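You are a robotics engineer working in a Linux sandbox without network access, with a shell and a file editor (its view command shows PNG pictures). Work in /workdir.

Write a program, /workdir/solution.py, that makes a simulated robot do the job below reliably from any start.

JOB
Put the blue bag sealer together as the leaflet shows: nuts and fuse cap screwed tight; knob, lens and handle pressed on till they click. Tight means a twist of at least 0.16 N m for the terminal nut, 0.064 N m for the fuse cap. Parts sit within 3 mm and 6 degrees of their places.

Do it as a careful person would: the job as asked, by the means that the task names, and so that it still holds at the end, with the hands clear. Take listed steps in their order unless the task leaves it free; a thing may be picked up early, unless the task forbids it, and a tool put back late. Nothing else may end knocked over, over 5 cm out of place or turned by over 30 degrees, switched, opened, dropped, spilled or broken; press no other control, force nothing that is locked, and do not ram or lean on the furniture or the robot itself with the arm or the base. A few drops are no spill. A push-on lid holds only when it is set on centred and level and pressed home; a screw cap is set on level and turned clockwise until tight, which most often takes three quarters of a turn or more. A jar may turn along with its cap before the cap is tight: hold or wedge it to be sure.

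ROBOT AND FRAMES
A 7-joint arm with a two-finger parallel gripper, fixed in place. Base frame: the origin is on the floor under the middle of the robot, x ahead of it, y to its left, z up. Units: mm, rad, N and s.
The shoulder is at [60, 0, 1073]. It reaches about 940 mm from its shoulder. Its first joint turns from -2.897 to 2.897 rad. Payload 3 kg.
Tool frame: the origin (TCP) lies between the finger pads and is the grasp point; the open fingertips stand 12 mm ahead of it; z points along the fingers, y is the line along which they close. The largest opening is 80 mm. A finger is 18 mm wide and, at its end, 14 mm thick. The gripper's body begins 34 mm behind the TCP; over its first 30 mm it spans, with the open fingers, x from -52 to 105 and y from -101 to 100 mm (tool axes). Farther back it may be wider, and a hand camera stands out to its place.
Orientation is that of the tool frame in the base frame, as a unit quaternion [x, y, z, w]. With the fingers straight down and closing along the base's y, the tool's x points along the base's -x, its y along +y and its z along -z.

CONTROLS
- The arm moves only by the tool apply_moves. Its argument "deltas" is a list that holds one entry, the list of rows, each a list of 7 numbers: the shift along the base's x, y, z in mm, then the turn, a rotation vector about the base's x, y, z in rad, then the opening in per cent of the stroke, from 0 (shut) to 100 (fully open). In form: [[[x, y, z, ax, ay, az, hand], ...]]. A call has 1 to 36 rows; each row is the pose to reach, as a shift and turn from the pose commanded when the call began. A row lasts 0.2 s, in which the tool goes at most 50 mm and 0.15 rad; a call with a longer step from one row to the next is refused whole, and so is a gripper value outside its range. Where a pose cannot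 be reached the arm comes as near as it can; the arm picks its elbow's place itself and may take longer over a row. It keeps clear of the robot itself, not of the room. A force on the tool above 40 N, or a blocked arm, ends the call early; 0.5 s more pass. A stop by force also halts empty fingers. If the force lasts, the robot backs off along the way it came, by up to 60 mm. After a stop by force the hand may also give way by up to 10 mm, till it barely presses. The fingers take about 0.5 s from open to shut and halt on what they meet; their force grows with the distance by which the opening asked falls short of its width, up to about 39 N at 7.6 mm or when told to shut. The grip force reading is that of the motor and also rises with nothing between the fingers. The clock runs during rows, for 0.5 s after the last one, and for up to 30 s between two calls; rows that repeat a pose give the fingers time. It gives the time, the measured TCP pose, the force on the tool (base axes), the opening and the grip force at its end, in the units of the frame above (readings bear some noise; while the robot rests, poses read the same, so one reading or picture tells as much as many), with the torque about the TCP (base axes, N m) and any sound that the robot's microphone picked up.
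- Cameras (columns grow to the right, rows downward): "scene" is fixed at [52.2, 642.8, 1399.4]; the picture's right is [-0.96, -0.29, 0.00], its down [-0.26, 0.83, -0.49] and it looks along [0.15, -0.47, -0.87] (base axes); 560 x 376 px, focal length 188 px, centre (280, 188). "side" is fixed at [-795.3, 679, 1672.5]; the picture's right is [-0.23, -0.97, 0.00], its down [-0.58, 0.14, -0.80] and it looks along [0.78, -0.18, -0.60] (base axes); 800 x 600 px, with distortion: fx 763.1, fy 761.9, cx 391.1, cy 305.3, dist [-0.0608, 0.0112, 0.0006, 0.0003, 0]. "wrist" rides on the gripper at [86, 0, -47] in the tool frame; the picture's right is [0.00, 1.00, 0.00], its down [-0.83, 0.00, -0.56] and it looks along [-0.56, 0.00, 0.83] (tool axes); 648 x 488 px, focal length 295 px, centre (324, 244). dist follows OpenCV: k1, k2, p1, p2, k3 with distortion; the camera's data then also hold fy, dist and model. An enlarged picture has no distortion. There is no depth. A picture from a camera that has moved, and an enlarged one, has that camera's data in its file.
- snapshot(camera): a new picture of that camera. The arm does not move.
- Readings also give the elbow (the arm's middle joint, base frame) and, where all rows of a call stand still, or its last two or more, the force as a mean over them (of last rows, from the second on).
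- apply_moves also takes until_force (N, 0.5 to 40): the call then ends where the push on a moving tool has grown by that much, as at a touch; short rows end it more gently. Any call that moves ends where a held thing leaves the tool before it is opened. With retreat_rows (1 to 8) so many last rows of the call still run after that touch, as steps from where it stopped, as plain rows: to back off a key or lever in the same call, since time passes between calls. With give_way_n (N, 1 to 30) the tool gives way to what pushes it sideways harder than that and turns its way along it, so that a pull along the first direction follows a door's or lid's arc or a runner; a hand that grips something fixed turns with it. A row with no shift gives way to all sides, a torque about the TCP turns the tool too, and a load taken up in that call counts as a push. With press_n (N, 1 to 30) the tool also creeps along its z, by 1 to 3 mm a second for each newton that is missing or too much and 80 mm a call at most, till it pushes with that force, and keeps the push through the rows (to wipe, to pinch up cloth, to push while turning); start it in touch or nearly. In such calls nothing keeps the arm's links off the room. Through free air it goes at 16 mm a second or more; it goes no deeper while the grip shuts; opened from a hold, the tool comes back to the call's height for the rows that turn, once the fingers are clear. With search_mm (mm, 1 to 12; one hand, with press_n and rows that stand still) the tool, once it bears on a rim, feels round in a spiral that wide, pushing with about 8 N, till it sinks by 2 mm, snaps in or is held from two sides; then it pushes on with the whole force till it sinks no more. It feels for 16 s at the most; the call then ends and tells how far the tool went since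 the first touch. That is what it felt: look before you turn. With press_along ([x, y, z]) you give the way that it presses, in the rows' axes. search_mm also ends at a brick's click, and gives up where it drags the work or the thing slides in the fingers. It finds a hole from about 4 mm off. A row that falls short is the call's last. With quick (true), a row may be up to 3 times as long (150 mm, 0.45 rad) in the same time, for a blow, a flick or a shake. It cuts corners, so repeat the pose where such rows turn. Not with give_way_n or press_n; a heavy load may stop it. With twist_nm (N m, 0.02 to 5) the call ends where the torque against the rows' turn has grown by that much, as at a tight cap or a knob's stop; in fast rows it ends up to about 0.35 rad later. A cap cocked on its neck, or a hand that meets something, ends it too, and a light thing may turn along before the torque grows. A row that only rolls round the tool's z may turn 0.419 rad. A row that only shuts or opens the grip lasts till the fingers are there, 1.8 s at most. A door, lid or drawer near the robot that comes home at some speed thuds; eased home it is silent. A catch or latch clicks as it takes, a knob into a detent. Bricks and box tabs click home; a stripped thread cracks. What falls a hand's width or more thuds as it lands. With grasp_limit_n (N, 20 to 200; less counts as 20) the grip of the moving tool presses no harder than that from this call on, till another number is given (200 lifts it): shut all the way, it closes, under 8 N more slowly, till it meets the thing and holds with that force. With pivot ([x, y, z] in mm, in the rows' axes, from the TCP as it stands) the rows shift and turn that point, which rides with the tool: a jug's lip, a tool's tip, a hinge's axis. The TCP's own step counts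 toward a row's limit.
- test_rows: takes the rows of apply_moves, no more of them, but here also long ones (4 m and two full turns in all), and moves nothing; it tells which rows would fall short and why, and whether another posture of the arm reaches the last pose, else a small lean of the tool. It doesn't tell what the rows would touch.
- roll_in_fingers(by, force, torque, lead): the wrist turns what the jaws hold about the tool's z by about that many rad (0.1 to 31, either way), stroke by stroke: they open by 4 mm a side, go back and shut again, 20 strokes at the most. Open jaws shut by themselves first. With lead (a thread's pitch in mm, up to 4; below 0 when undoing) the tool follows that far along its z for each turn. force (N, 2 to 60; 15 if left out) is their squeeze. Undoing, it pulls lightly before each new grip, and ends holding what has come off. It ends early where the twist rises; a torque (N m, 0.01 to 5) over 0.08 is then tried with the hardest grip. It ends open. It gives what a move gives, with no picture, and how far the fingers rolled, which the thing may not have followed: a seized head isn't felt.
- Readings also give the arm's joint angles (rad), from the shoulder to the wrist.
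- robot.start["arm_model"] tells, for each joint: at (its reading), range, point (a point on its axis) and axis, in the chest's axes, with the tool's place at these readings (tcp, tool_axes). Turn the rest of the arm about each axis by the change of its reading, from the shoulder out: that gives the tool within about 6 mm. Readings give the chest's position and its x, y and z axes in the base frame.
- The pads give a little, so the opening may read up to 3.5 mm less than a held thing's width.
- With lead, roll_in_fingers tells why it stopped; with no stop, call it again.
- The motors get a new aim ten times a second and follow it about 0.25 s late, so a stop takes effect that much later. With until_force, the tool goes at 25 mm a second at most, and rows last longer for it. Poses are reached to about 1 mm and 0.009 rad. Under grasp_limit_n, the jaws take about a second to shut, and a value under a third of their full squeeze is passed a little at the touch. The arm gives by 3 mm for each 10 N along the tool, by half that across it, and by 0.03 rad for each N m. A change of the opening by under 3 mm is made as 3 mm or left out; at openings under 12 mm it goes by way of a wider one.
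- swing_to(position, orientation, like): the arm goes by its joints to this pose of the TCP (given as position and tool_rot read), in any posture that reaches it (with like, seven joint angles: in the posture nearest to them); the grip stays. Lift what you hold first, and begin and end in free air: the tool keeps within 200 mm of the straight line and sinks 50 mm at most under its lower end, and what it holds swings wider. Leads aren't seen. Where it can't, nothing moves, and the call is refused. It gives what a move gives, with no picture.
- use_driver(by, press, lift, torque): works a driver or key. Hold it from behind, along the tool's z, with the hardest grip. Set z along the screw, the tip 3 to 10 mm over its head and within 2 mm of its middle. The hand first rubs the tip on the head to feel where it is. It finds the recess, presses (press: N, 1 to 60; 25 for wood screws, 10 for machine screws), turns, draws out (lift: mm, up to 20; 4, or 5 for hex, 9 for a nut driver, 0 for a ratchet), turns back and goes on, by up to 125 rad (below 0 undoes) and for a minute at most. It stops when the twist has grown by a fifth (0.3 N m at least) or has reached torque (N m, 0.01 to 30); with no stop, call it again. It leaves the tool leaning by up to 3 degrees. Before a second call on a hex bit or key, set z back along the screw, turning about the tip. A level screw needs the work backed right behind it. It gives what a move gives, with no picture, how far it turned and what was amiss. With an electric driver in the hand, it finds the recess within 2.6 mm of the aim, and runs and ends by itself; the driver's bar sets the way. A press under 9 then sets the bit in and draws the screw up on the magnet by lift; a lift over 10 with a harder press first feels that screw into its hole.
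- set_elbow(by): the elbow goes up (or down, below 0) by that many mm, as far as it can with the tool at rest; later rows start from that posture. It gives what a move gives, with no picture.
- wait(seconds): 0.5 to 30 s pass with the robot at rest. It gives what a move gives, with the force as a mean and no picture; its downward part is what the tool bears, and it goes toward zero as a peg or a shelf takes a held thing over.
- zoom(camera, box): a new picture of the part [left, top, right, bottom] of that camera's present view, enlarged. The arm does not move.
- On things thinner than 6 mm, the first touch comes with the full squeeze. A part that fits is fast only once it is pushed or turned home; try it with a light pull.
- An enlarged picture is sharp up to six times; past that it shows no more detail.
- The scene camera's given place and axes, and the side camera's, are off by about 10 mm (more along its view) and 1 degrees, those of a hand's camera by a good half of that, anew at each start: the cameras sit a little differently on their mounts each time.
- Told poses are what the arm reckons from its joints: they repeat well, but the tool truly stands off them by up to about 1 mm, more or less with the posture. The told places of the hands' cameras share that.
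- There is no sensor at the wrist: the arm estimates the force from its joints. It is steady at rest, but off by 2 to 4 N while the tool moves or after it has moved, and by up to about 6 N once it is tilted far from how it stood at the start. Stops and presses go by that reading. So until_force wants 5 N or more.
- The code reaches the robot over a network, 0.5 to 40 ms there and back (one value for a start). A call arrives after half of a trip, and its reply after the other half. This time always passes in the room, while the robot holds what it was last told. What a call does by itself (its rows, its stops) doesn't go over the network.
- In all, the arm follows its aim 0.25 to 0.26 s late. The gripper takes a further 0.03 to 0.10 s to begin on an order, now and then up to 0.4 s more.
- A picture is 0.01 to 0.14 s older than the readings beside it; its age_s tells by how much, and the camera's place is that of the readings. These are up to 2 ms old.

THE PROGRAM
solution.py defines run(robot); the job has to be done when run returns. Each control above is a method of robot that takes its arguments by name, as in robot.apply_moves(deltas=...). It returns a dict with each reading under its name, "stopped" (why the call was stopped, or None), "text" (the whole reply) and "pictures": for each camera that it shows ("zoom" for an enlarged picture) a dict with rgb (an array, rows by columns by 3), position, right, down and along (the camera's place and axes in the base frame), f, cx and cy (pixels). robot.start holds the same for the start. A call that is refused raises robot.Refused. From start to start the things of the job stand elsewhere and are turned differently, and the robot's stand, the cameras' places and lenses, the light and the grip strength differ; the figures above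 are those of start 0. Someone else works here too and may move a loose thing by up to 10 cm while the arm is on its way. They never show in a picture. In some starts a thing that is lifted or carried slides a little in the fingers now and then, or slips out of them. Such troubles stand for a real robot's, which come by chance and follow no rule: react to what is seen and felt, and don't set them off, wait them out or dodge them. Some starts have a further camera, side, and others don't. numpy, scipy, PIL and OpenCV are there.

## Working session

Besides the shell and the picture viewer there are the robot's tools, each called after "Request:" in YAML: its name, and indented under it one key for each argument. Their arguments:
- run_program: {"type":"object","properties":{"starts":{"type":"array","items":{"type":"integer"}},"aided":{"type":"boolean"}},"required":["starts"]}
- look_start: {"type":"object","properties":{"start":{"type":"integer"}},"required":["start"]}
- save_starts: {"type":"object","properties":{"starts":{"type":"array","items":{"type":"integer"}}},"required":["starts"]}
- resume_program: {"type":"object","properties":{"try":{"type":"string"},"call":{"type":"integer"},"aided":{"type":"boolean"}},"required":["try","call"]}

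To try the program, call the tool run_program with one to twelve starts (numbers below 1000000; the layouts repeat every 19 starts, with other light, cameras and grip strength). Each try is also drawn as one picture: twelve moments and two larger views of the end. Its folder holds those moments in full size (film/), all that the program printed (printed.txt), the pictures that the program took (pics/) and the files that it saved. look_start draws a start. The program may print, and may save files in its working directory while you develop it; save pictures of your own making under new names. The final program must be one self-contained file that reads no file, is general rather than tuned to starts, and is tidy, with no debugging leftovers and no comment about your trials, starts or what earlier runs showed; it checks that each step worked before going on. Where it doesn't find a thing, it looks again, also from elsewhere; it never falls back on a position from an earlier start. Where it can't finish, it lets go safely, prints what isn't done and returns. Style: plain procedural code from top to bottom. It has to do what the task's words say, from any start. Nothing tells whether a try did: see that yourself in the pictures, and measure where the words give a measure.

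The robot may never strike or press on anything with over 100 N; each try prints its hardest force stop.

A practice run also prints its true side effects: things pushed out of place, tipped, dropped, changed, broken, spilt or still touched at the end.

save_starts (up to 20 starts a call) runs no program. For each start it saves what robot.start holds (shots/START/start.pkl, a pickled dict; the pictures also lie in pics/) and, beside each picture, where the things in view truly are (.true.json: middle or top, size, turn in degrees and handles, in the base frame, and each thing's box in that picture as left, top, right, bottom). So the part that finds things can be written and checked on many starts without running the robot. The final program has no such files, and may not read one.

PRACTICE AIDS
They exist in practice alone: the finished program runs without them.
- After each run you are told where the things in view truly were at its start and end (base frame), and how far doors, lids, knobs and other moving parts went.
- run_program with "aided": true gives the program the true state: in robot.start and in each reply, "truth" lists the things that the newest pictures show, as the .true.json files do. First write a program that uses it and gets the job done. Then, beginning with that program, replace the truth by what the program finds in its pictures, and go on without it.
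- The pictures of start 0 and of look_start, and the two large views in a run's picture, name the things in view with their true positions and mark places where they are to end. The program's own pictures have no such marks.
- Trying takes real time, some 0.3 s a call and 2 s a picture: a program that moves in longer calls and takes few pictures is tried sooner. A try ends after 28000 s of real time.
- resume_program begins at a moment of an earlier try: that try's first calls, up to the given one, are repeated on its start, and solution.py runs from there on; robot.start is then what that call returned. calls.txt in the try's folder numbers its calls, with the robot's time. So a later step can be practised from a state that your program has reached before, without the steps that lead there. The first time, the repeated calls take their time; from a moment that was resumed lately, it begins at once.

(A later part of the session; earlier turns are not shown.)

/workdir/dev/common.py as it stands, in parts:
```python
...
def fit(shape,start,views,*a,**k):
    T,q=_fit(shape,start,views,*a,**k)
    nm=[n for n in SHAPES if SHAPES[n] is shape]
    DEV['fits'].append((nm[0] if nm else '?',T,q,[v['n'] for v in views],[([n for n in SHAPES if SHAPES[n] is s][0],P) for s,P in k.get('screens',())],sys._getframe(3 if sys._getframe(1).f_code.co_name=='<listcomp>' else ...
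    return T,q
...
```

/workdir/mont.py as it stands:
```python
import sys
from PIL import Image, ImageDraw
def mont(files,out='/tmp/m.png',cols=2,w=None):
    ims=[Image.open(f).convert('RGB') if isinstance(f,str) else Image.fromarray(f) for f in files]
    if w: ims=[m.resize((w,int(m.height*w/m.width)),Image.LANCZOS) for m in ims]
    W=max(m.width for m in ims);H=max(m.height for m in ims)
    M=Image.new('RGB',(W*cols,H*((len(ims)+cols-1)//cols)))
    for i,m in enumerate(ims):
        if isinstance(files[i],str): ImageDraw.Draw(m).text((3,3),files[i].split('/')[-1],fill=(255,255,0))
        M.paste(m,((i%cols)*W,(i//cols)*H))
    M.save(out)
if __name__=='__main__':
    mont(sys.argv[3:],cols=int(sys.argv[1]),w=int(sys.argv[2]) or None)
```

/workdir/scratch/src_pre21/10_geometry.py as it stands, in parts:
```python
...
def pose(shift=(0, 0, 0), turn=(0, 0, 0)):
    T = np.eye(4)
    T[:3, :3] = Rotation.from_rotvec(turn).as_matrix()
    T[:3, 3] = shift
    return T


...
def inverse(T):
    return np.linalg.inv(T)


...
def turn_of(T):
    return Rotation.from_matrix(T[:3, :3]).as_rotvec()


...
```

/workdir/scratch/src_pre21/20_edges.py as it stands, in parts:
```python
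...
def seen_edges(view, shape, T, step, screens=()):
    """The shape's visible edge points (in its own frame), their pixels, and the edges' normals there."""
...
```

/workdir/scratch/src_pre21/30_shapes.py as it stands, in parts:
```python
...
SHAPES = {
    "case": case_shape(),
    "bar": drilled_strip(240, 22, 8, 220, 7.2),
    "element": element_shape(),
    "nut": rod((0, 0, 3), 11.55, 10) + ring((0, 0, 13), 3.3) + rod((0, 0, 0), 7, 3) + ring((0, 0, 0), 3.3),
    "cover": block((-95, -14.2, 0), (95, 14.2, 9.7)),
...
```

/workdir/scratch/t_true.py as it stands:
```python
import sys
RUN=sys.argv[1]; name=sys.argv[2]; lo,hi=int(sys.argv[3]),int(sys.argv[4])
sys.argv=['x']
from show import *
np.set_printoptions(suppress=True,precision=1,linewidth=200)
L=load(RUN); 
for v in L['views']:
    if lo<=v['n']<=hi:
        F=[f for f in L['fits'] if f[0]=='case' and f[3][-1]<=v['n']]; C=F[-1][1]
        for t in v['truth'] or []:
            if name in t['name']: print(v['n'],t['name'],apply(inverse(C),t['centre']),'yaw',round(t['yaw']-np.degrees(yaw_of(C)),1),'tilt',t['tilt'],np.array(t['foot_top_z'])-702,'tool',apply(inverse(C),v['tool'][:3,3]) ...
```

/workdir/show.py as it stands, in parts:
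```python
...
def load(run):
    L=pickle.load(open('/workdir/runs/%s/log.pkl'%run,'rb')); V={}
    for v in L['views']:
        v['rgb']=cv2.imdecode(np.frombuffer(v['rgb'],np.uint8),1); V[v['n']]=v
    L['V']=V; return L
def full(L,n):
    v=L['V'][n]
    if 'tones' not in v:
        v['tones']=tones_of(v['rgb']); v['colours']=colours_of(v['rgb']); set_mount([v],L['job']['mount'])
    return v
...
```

View /tmp/m.png

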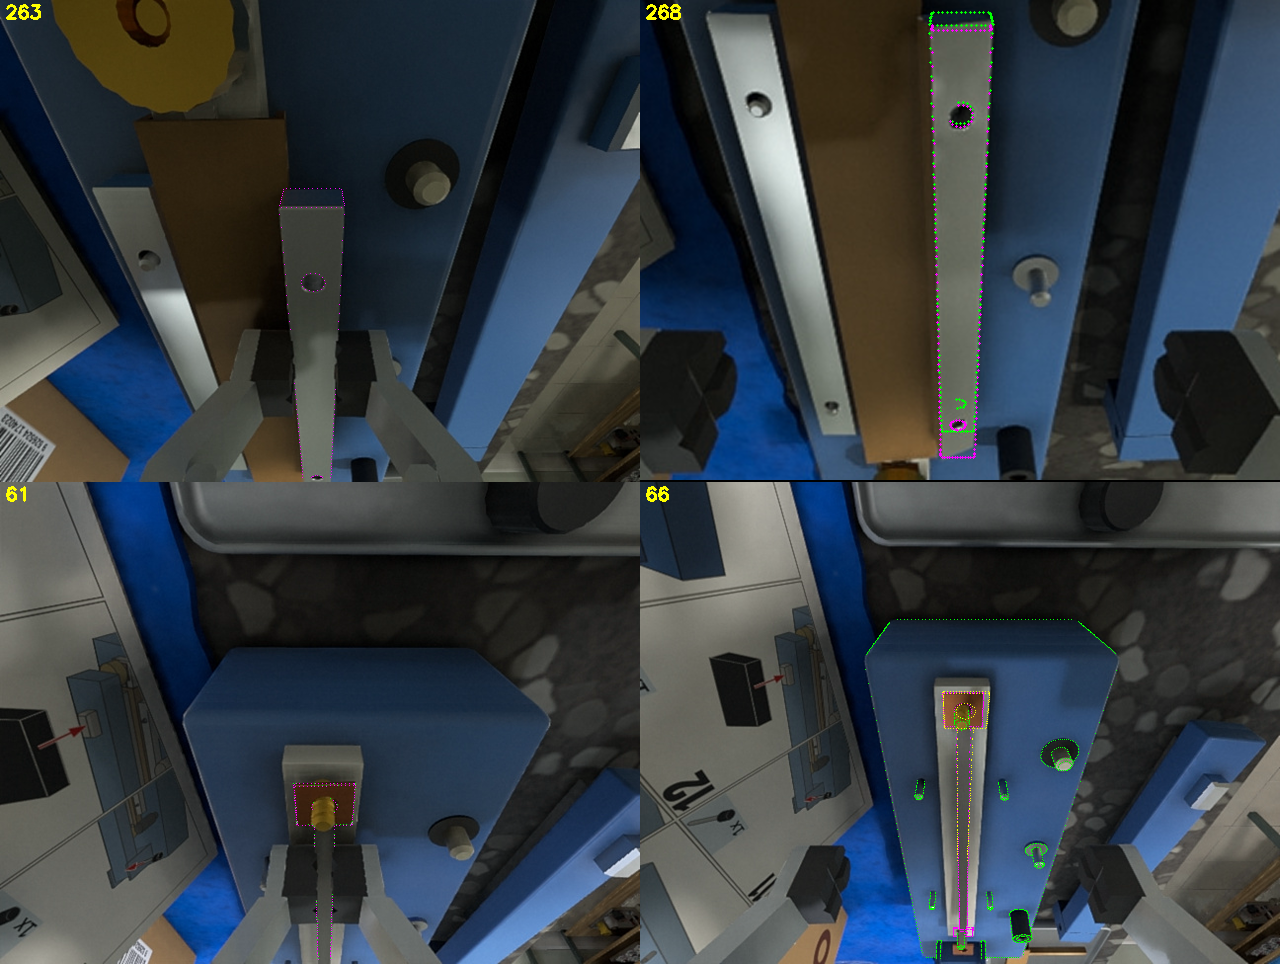

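```bash
cd /workdir && for s in 44 47 51 5 14; do a=$(grep -B1 "## back clamp" runs/023_start$s/dev.txt | grep -o "call [0-9]*" | cut -c6-); echo == $s $a; ./py scratch/t_true.py 023_start$s cover $a $((a+58)) | awk '{k=$4 $5 $6 $7 $11 $12 $13 $14; if (NR==1 || $0 ~ /tool \[ ?[0-9][0-9]\./) print}' | cut -c1-120; done
```

```text
== 44 204
204 strip cover [34.6 11.8 65.2] yaw -0.5 tilt 0 [61. 71.] tool [ 65.3  12.3 121. ]
246 strip cover [35.4  9.6 65.5] yaw -0.5 tilt 0 [61. 71.] tool [ 65.2  34.6 124.4]
258 strip cover [35.1  9.7 65.2] yaw -0.5 tilt 0 [61. 71.] tool [ 65.4  -9.5 106.5]
260 strip cover [35.2  9.6 65.3] yaw -0.5 tilt 0 [61. 71.] tool [66.7 -9.3 91.6]
== 47 206
206 strip cover [34.2 11.5 66. ] yaw 0.5 tilt 0 [61. 71.] tool [ 64.3  11.4 121.1]
218 strip cover [34.1 11.4 66. ] yaw 0.5 tilt 0 [61. 71.] tool [ 63.8  34.2 106.1]
220 strip cover [34.4 11.7 66.2] yaw 0.5 tilt 0 [61. 71.] tool [64.3 33.2 91.1]
222 strip cover [34.5 11.6 66.2] yaw 0.5 tilt 0 [61. 71.] tool [63.3 32.6 90.9]
224 strip cover [34.3 11.5 66.2] yaw 0.5 tilt 0 [61. 71.] tool [63.  33.9 91.5]
226 strip cover [34.3 11.5 66.2] yaw 0.5 tilt 1 [61. 71.] tool [63.8 33.8 82.8]
231 strip cover [33.6 10.8 66.1] yaw 0.5 tilt 0 [61. 71.] tool [ 64.3  33.3 124.8]
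243 strip cover [33.2 10.9 66.2] yaw 0.5 tilt 0 [61. 71.] tool [ 62.9 -11.  106.3]
245 strip cover [33.6 10.7 65.9] yaw 0.4 tilt 0 [61. 71.] tool [ 65.6 -10.3  90.5]
247 strip cover [33.5 10.7 66. ] yaw 0.4 tilt 0 [61. 71.] tool [ 64.1 -10.4  90.5]
249 strip cover [33.5 10.7 66. ] yaw 0.4 tilt 5 [60. 72.] tool [ 64.  -10.2  83.6]
254 strip cover [33.6 11.  65.9] yaw 0.5 tilt 5 [60. 72.] tool [ 64.2 -10.5 125.4]
== 51 206
206 strip cover [34.8 12.  65.5] yaw 0.5 tilt 0 [61. 71.] tool [ 64.2  12.2 120.5]
218 strip cover [34.8 12.1 65.4] yaw 0.5 tilt 0 [61. 71.] tool [ 63.3  33.4 108.2]
220 strip cover [34.7 12.  65.5] yaw 0.5 tilt 0 [61. 71.] tool [63.1 33.4 92.5]
222 strip cover [34.9 11.9 65.1] yaw 0.5 tilt 0 [61. 71.] tool [63.3 34.4 91.4]
224 strip cover [34.9 11.8 65.3] yaw 0.5 tilt 0 [61. 71.] tool [63.2 33.3 92.3]
226 strip cover [34.9 11.8 65.3] yaw 0.5 tilt 1 [61. 71.] tool [63.8 34.2 82.7]
231 strip cover [34.5 10.4 65.6] yaw 0.5 tilt 0 [61. 71.] tool [ 63.6  33.9 125.5]
243 strip cover [34.7 10.8 65.2] yaw 0.4 tilt 0 [61. 71.] tool [ 63.8 -10.2 106.7]
245 strip cover [35.  10.8 65.6] yaw 0.4 tilt 0 [61. 71.] tool [ 64.1 -10.2  91. ]
248 strip cover [34.3 11.5 65.6] yaw 0.4 tilt 6 [60. 72.] tool [63.6 -9.8 84.3]
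253 strip cover [33.9 11.2 65.4] yaw 0.5 tilt 5 [60. 72.] tool [ 64.1 -10.7 124.6]
== 5 208
208 strip cover [36.4 12.7 66.4] yaw -0.3 tilt 0 [61. 71.] tool [ 65.1  13.8 121.1]
220 strip cover [36.5 12.6 66.1] yaw -0.3 tilt 0 [61. 71.] tool [ 65.2  35.  109.9]
222 strip cover [36.2 12.5 66.5] yaw -0.3 tilt 0 [61. 71.] tool [64.4 35.1 93.9]
224 strip cover [36.4 12.6 66.3] yaw -0.3 tilt 0 [61. 71.] tool [65.3 35.4 92.8]
227 strip cover [36.4 12.6 66.3] yaw -0.3 tilt 0 [61. 71.] tool [64.9 34.8 88. ]
229 strip cover [36.3 12.6 66.5] yaw -0.3 tilt 0 [61. 71.] tool [65.1 34.9 93.4]
232 strip cover [36.3 12.6 66.5] yaw -0.3 tilt 0 [61. 71.] tool [65.2 34.5 87.9]
234 strip cover [36.4 12.6 66.5] yaw -0.3 tilt 0 [61. 71.] tool [65.3 35.9 93.3]
237 strip cover [36.4 12.6 66.5] yaw -0.3 tilt 0 [61. 71.] tool [65.4 37.4 88.7]
239 strip cover [36.2 12.7 66.5] yaw -0.3 tilt 0 [61. 71.] tool [65.2 34.4 93. ]
241 strip cover [36.2 12.7 66.5] yaw -0.3 tilt 0 [61. 71.] tool [64.7 34.  82.7]
246 strip cover [36.5 11.3 66.5] yaw -0.3 tilt 0 [61. 71.] tool [ 64.7  34.7 124.9]
258 strip cover [36.4 11.4 66.3] yaw -0.3 tilt 0 [61. 71.] tool [ 66.1  -8.6 107.8]
260 strip cover [36.4 11.2 66.6] yaw -0.3 tilt 0 [61. 71.] tool [65.4 -9.3 92.1]
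263 strip cover [36.4 11.2 66.6] yaw -0.3 tilt 0 [61. 71.] tool [65.7 -8.6 86. ]
265 strip cover [36.4 11.2 66.2] yaw -0.3 tilt 0 [61. 71.] tool [65.8 -8.8 91.6]
== 14 210
210 strip cover [35.  12.3 66.4] yaw -0.7 tilt 0 [61. 71.] tool [ 64.8  12.  120.9]
222 strip cover [34.9 12.1 66.3] yaw -0.7 tilt 0 [61. 71.] tool [ 63.5  34.  105.5]
224 strip cover [34.5 11.9 66.3] yaw -0.7 tilt 0 [61. 71.] tool [64.1 33.6 89.5]
226 strip cover [34.6 12.  66.5] yaw -0.7 tilt 0 [61. 71.] tool [64.4 34.4 90.5]
228 strip cover [34.7 12.2 66.4] yaw -0.7 tilt 0 [61. 71.] tool [65.1 33.2 89.3]
230 strip cover [36.1 12.2 66.4] yaw -0.7 tilt 0 [61. 71.] tool [64.4 33.3 83. ]
235 strip cover [35.3 11.3 66.2] yaw 0.3 tilt 0 [61. 71.] tool [ 64.7  33.8 124.8]
247 strip cover [35.3 11.3 66.3] yaw 0.3 tilt 0 [61. 71.] tool [ 64.4 -10.  105.8]
249 strip cover [35.4 11.5 66.2] yaw 0.3 tilt 0 [61. 71.] tool [63.  -9.8 90.1]
251 strip cover [35.4 11.5 66.2] yaw 0.3 tilt 0 [61. 71.] tool [ 64.  -10.2  89.1]
253 strip cover [35.3 11.2 66.2] yaw 0.3 tilt 0 [61. 71.] tool [ 63.3 -11.   90. ]
255 strip cover [35.3 11.5 66.2] yaw 0.3 tilt 0 [61. 71.] tool [63.7 -9.9 89.9]
257 strip cover [35.3 11.5 66.2] yaw 0.3 tilt 1 [61. 71.] tool [63.9 -9.7 82.4]
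262 strip cover [35.2 11.2 66.5] yaw 0.3 tilt 0 [61. 71.] tool [ 64.  -10.4 125. ]
```

```bash
cd /workdir && grep -A44 "## pressure arm" runs/023_start40/dev.txt | grep -v "look#" | cut -c1-135 | head -42; ./py scratch/t_true.py 023_start40 "pressure arm" 450 480 | cut -c1-130; ./py scratch/t_true.py 023_start40 "case" 450 456 | cut -c1-130
```

```text
## pressure arm
   choice [20.  0. 31.] direct cost 9 lean/roll -0.00 0.22 pitch 0.00 head 2.98 swing 0.0 gap 7.3 low 11.2 0.4s
   choice [20.  0. 31.] direct cost 9 lean/roll -0.00 0.22 pitch 0.00 head 2.98 swing 0.0 gap 7.4 low 11.2 0.5s
  grip True w 38.5 force 38.1 at [  31.7 -125.5   30.8 heading 2.98 wrist 0.83
   held#442 True 0.46 0.45 [-0.2  0.3  0. ] [-2  2  0] w 38.5
   transport True [ 20.3 -58.7 146.7] 2.2s
   held#444 True 0.48 0.48 [ 0.5  0.  -0.8] [  0 -11   0] w 38.5
   case#444 True 0.57 0.50 [-0.1 -0.4  0. ] [ 0  0 -1]
   held#446 True 0.37 0.40 [1.1 0.4 0.6] [ -5 -13  13] w 38.5
   held#448 True 0.50 0.47 [-1.7  0.2 -0.5] [-2 21  8] w 38.5
   held#450 True 0.49 0.48 [-0.1 -0.  -0.2] [0 0 0] w 38.5
   held#452 True 0.48 0.46 [-0.1 -0.1  0.1] [0 1 0] w 38.5
  #454 apply {'until_force': 8.0} [ 21.   10.4 107.3] F [-2.5, 3.2, -1.6] w 35.7 | stopped in row 15: touch
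  #455 apply {'until_force': 8.0} [ 21.2  10.3 107.3] F [-2.9, 2.7, -1.7] w 35.7 | stopped in row 4: touch
   held#456 True 0.51 0.53 [ 3.9 -0.2 -0.2] [  3 -26  -7] w 35.7
   held#458 True 0.56 0.56 [ 0.6  0.  -0.2] [ 0 -8  0] w 35.7
   held#460 True 0.56 0.57 [ 0.1 -0.  -0.2] [ 0 -2  0] w 35.7
   held#462 True 0.55 0.56 [0.1 0.  0.1] [0 0 0] w 35.7
   held#464 True 0.54 0.54 [-0.1 -0.  -0.1] [0 1 0] w 35.7
  #466 apply {'until_force': 8.0} [ 16.6  10.8 121. ] F [-0.3, 1.6, 2.1] w 35.7 | stopped in row 8: touch
  #467 apply {'until_force': 8.0} [ 17.2  10.6 121. ] F [-0.1, 1.5, 1.9] w 35.7 | stopped in row 3: touch
   held#468 True 0.53 0.57 [-1.9 -0.2  1. ] [ 1 66  4] w 35.7
   held#470 True 0.56 0.55 [-0.1 -0.   0.3] [0 2 1] w 35.7
   held#472 True 0.58 0.58 [-0.1 -0.  -0. ] [0 2 0] w 35.7
   held#474 True 0.58 0.58 [0. 0. 0.] [0 0 0] w 35.7
  #476 apply {'until_force': 8.0} [ 18.2  11.5 121.5] F [-1.7, 3.5, -1.8] w 35.7 | stopped in row 8: touch
  #477 apply {'until_force': 8.0} [ 17.7  12.  121.3] F [-2.3, 2.7, 0.4] w 35.7 | stopped in row 3: touch
   held#478 True 0.54 0.52 [-1.5 -0.1  0.2] [ 1 44  1] w 35.7
   held#480 True 0.55 0.56 [-1.3 -0.2 -0.6] [ 2 22 -1] w 35.7
   held#482 True 0.59 0.59 [-0.6 -0.1 -0.2] [ 2 10  0] w 35.7
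   held#484 True 0.53 0.52 [1.4 0.3 1.2] [ -2 -25   2] w 35.7
   held#486 True 0.54 0.55 [0.  0.1 0.2] [ 0  0 -1] w 35.7
  #488 apply {'until_force': 8.0} [ 16.9  10.6 121.5] F [-1.2, 2.2, -1.1] w 35.7 | stopped in row 8: touch
  #489 apply {'until_force': 8.0} [ 17.   10.9 121.5] F [-1.7, 1.9, 0.3] w 35.7 | stopped in row 3: touch
   held#490 True 0.45 0.43 [-1.  -0.   0.2] [ 0 33  1] w 35.7
   held#492 True 0.56 0.56 [-0.8 -0.2 -0.2] [ 0 15  0] w 35.7
   held#494 True 0.58 0.57 [-1.1 -0.2 -0.6] [ 2 23 -2] w 35.7
   held#496 True 0.60 0.57 [-0.3  0.1  0.3] [ 1  6 -1] w 35.7
   held#498 True 0.61 0.61 [0.  0.2 0.4] [ 1 -1 -1] w 35.7
  #500 apply {'until_force': 8.0} [ 18.3  11.3 121.6] F [-1.3, 0.7, -0.5] w 35.7 | stopped in row 8: touch
  #501 apply {'until_force': 8.0} [ 18.1  11.7 121.5] F [-2.1, -0.3, 2.0] w 35.7 | stopped in row 3: touch
   held#502 True 0.49 0.49 [0.  0.1 0.6] [-1 10  6] w 35.7
450 blue pressure arm [ -1.2  11.  137.8] yaw -0.4 tilt 12 [112. 165.] tool [ 19.8  10.3 146.5]
452 blue pressure arm [ -1.2  11.  138.8] yaw -1.4 tilt 12 [113. 165.] tool [ 20.2  10.3 146.9]
456 blue pressure arm [-2.  11.7 95.8] yaw -1.4 tilt 1 [ 70. 122.] tool [ 20.2  10.6 107.2]
458 blue pressure arm [ -5.5  12.4 135.8] yaw -0.4 tilt 3 [107. 166.] tool [ 16.6  11.5 146.7]
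460 blue pressure arm [ -6.2  11.7 136.8] yaw -1.4 tilt 4 [104. 170.] tool [ 16.6  10.  146.7]
462 blue pressure arm [ -6.2  11.7 135.8] yaw -0.4 tilt 4 [104. 168.] tool [ 16.1  11.2 146.2]
464 blue pressure arm [ -6.2  11.7 136.8] yaw -0.4 tilt 4 [105. 170.] tool [ 16.3  10.8 147.4]
468 blue pressure arm [ -6.9  12.4 112.8] yaw -1.4 tilt 9 [ 67. 158.] tool [ 16.3  10.7 120.9]
470 blue pressure arm [ -6.2  13.1 136.8] yaw -0.4 tilt 5 [102. 173.] tool [ 16.1  11.3 146.7]
472 blue pressure arm [ -6.9  13.8 137.8] yaw -0.4 tilt 5 [103. 172.] tool [ 15.4  12.1 147.3]
474 blue pressure arm [ -5.5  12.4 136.8] yaw -0.4 tilt 5 [103. 172.] tool [ 16.6  11.5 147. ]
478 blue pressure arm [ -6.2  13.1 112.8] yaw -1.4 tilt 9 [ 67. 158.] tool [ 16.8  12.  120.8]
480 blue pressure arm [ -6.2  11.7 137.8] yaw -1.4 tilt 5 [102. 174.] tool [ 16.2  10.  147.7]
450 blue sealer case [-2.1  1.8 54.8] yaw 0.6 tilt 0 [  0. 110.] tool [ 19.8  10.3 146.5]
452 blue sealer case [-2.1  1.8 54.8] yaw 0.6 tilt 0 [  0. 110.] tool [ 20.2  10.3 146.9]
456 blue sealer case [-2.1  1.8 54.8] yaw 0.6 tilt 0 [  0. 110.] tool [ 20.2  10.6 107.2]
```

```bash
cd /workdir && ./py show.py 023_start40 444 452 464 474
```

```text
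444 [('arm', 0.48, 'fit_near_or_far'), ('case', 0.57, 'fit_near_or_far'), ('case', 0.5, 'fit_near_or_far')]
452 [('arm', 0.48, 'fit_near_or_far'), ('arm', 0.46, 'fit_near_or_far')]
464 [('arm', 0.54, 'fit_near_or_far'), ('arm', 0.54, 'fit_near_or_far')]
474 [('arm', 0.58, 'fit_near_or_far'), ('arm', 0.58, 'fit_near_or_far')]
```

View /tmp/m.png

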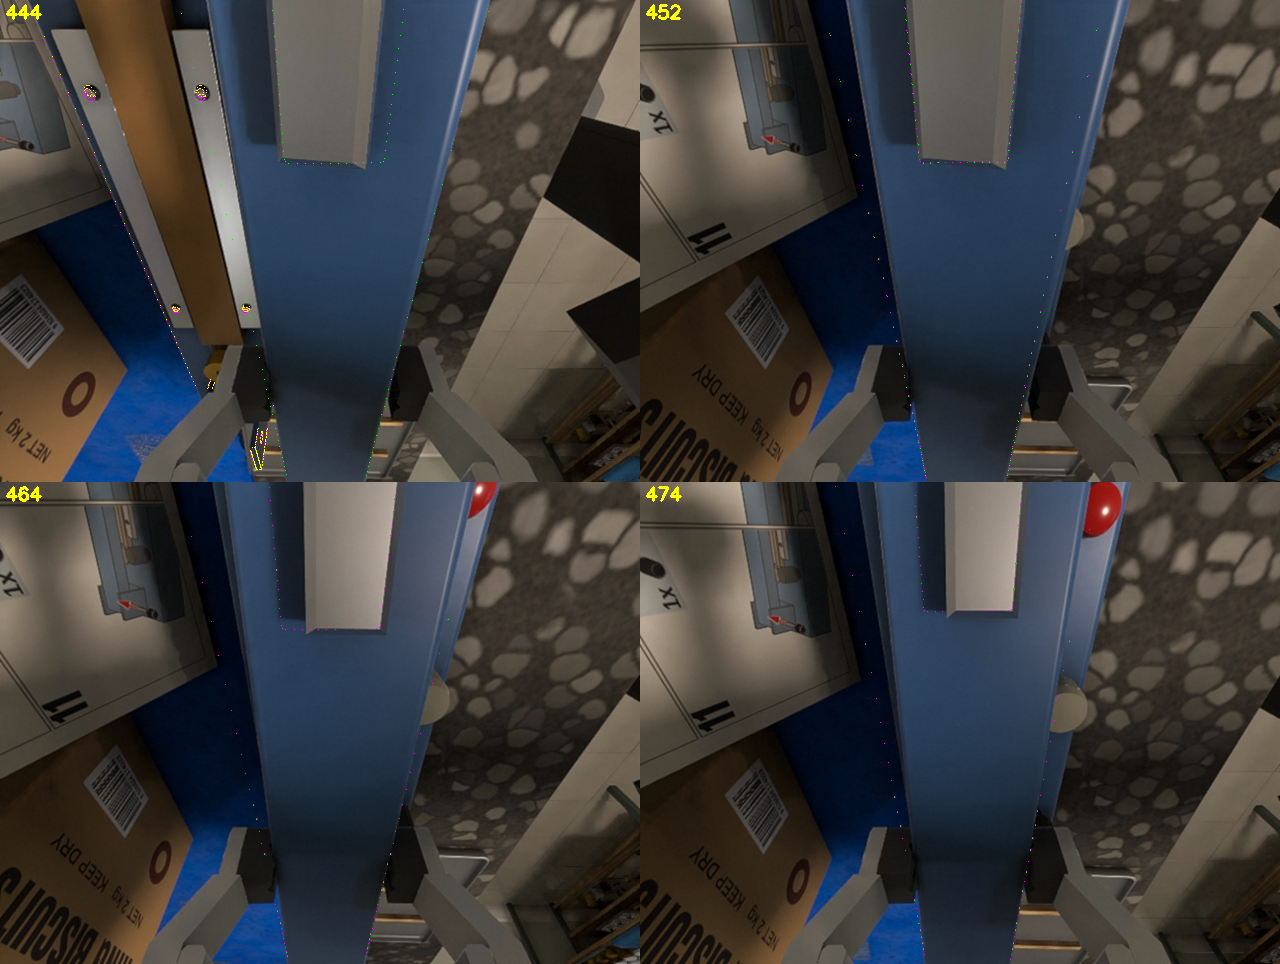

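```bash
cd /workdir && cat > scratch/t_heldarm.py <<'E'
import sys
sys.argv=['x']
from show import *
np.set_printoptions(suppress=True,precision=1,linewidth=200)
L=load('023_start40'); out=[]
for n in (464,474):
    v=full(L,n); T=[f for f in L['fits'] if f[0]=='arm' and f[3][-1]==n][0][1]
    best=[]
    for p in np.arange(-0.02,0.13,0.02):
        for dx in (-6,-3,0,3):
          for dz in (-2,0,2):
            S=v['tool']@pose((dx,0,dz),(0,p,0))@inverse(v['tool'])@T
            F,q=fit(SHAPES['arm'],S,[v],(1,.3,1,.004,.02,.004),step=0.8); best.append((q,F))
    best.sort(key=lambda b:-b[0])
    for q,F in best[:40:8]: D=inverse(T)@F; print(n,round(q,2),D[:3,3],turn_of(D)*1000)
    im=cv2.resize(v['rgb'][0:300,180:500],None,fx=2,fy=2,interpolation=cv2.INTER_CUBIC); im=np.clip(im*1.4,0,255).astype(np.uint8)
    for q in (seen_edges(v,SHAPES['arm'],best[0][1],0.8)['pixels']+.5-(180,0))*2: cv2.circle(im,(int(q[0]),int(q[1])),1,(0,255,0),-1)
    out.append(im)
mont(out,cols=2)
E
./py scratch/t_heldarm.py
```

```text
464 0.56 [-0.2 -0.  -0.1] [0.5 1.5 0.1]
464 0.54 [-0.2  0.   0.1] [ 0.3  3.3 -0.4]
464 0.54 [-0.2  0.1  0.4] [ 0.2  4.5 -0.9]
464 0.53 [ 0.1 -0.1 -0.4] [-0.  -3.8  1.2]
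464 0.52 [ 0.3 -0.1 -0.2] [-0.4 -4.5  0.8]
474 0.59 [-0.3  0.1  0.2] [ 0.4  4.5 -0.5]
474 0.58 [-0.2  0.1  0.2] [ 0.6  3.  -0.3]
474 0.57 [ 0.2 -0.1 -0.6] [ 0.1 -4.9  1.1]
474 0.56 [ 0.4 -0.1 -0.1] [-0.7 -6.6  0.7]
474 0.55 [ 0.4 -0.2 -0.9] [-0.2 -8.9  1.8]
```

View /tmp/m.png

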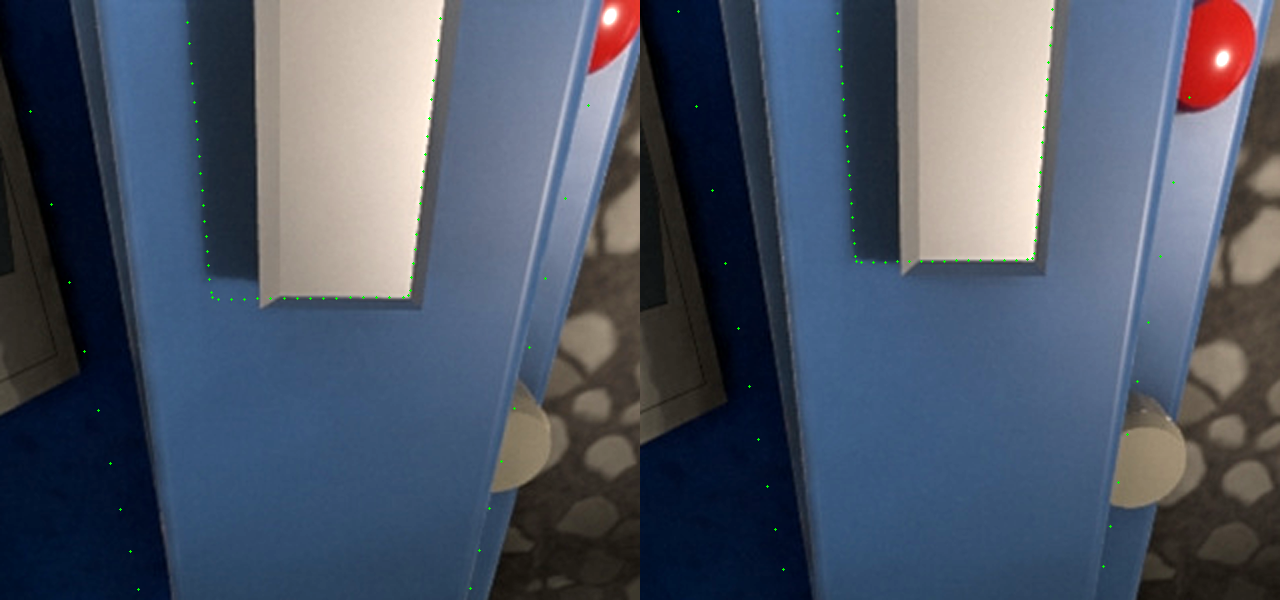

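```bash
cd /workdir; ls; wc -l src/*.py
```

```text
__pycache__
ba.pkl
ba.py
build.sh
dev
devfit.py
devlib.py
ed.py
m_case.py
m_fing.py
m_fing2.py
m_parts.py
meas.py
mont.py
pics
prep.py
py
rep.py
runs
scratch
shots
show.py
solution.py
src
start0
summ.py
summ2.py
t_cal.py
t_find.py
truthlib.py
   50 src/10_geometry.py
  276 src/20_edges.py
  157 src/30_shapes.py
  109 src/32_calib.py
  134 src/34_finding.py
  139 src/36_hunting.py
  165 src/40_robot.py
   78 src/45_space.py
  195 src/50_survey.py
  149 src/55_grips.py
  139 src/60_fetch.py
  252 src/70_fitting.py
   54 src/80_main.py
 1897 total
```

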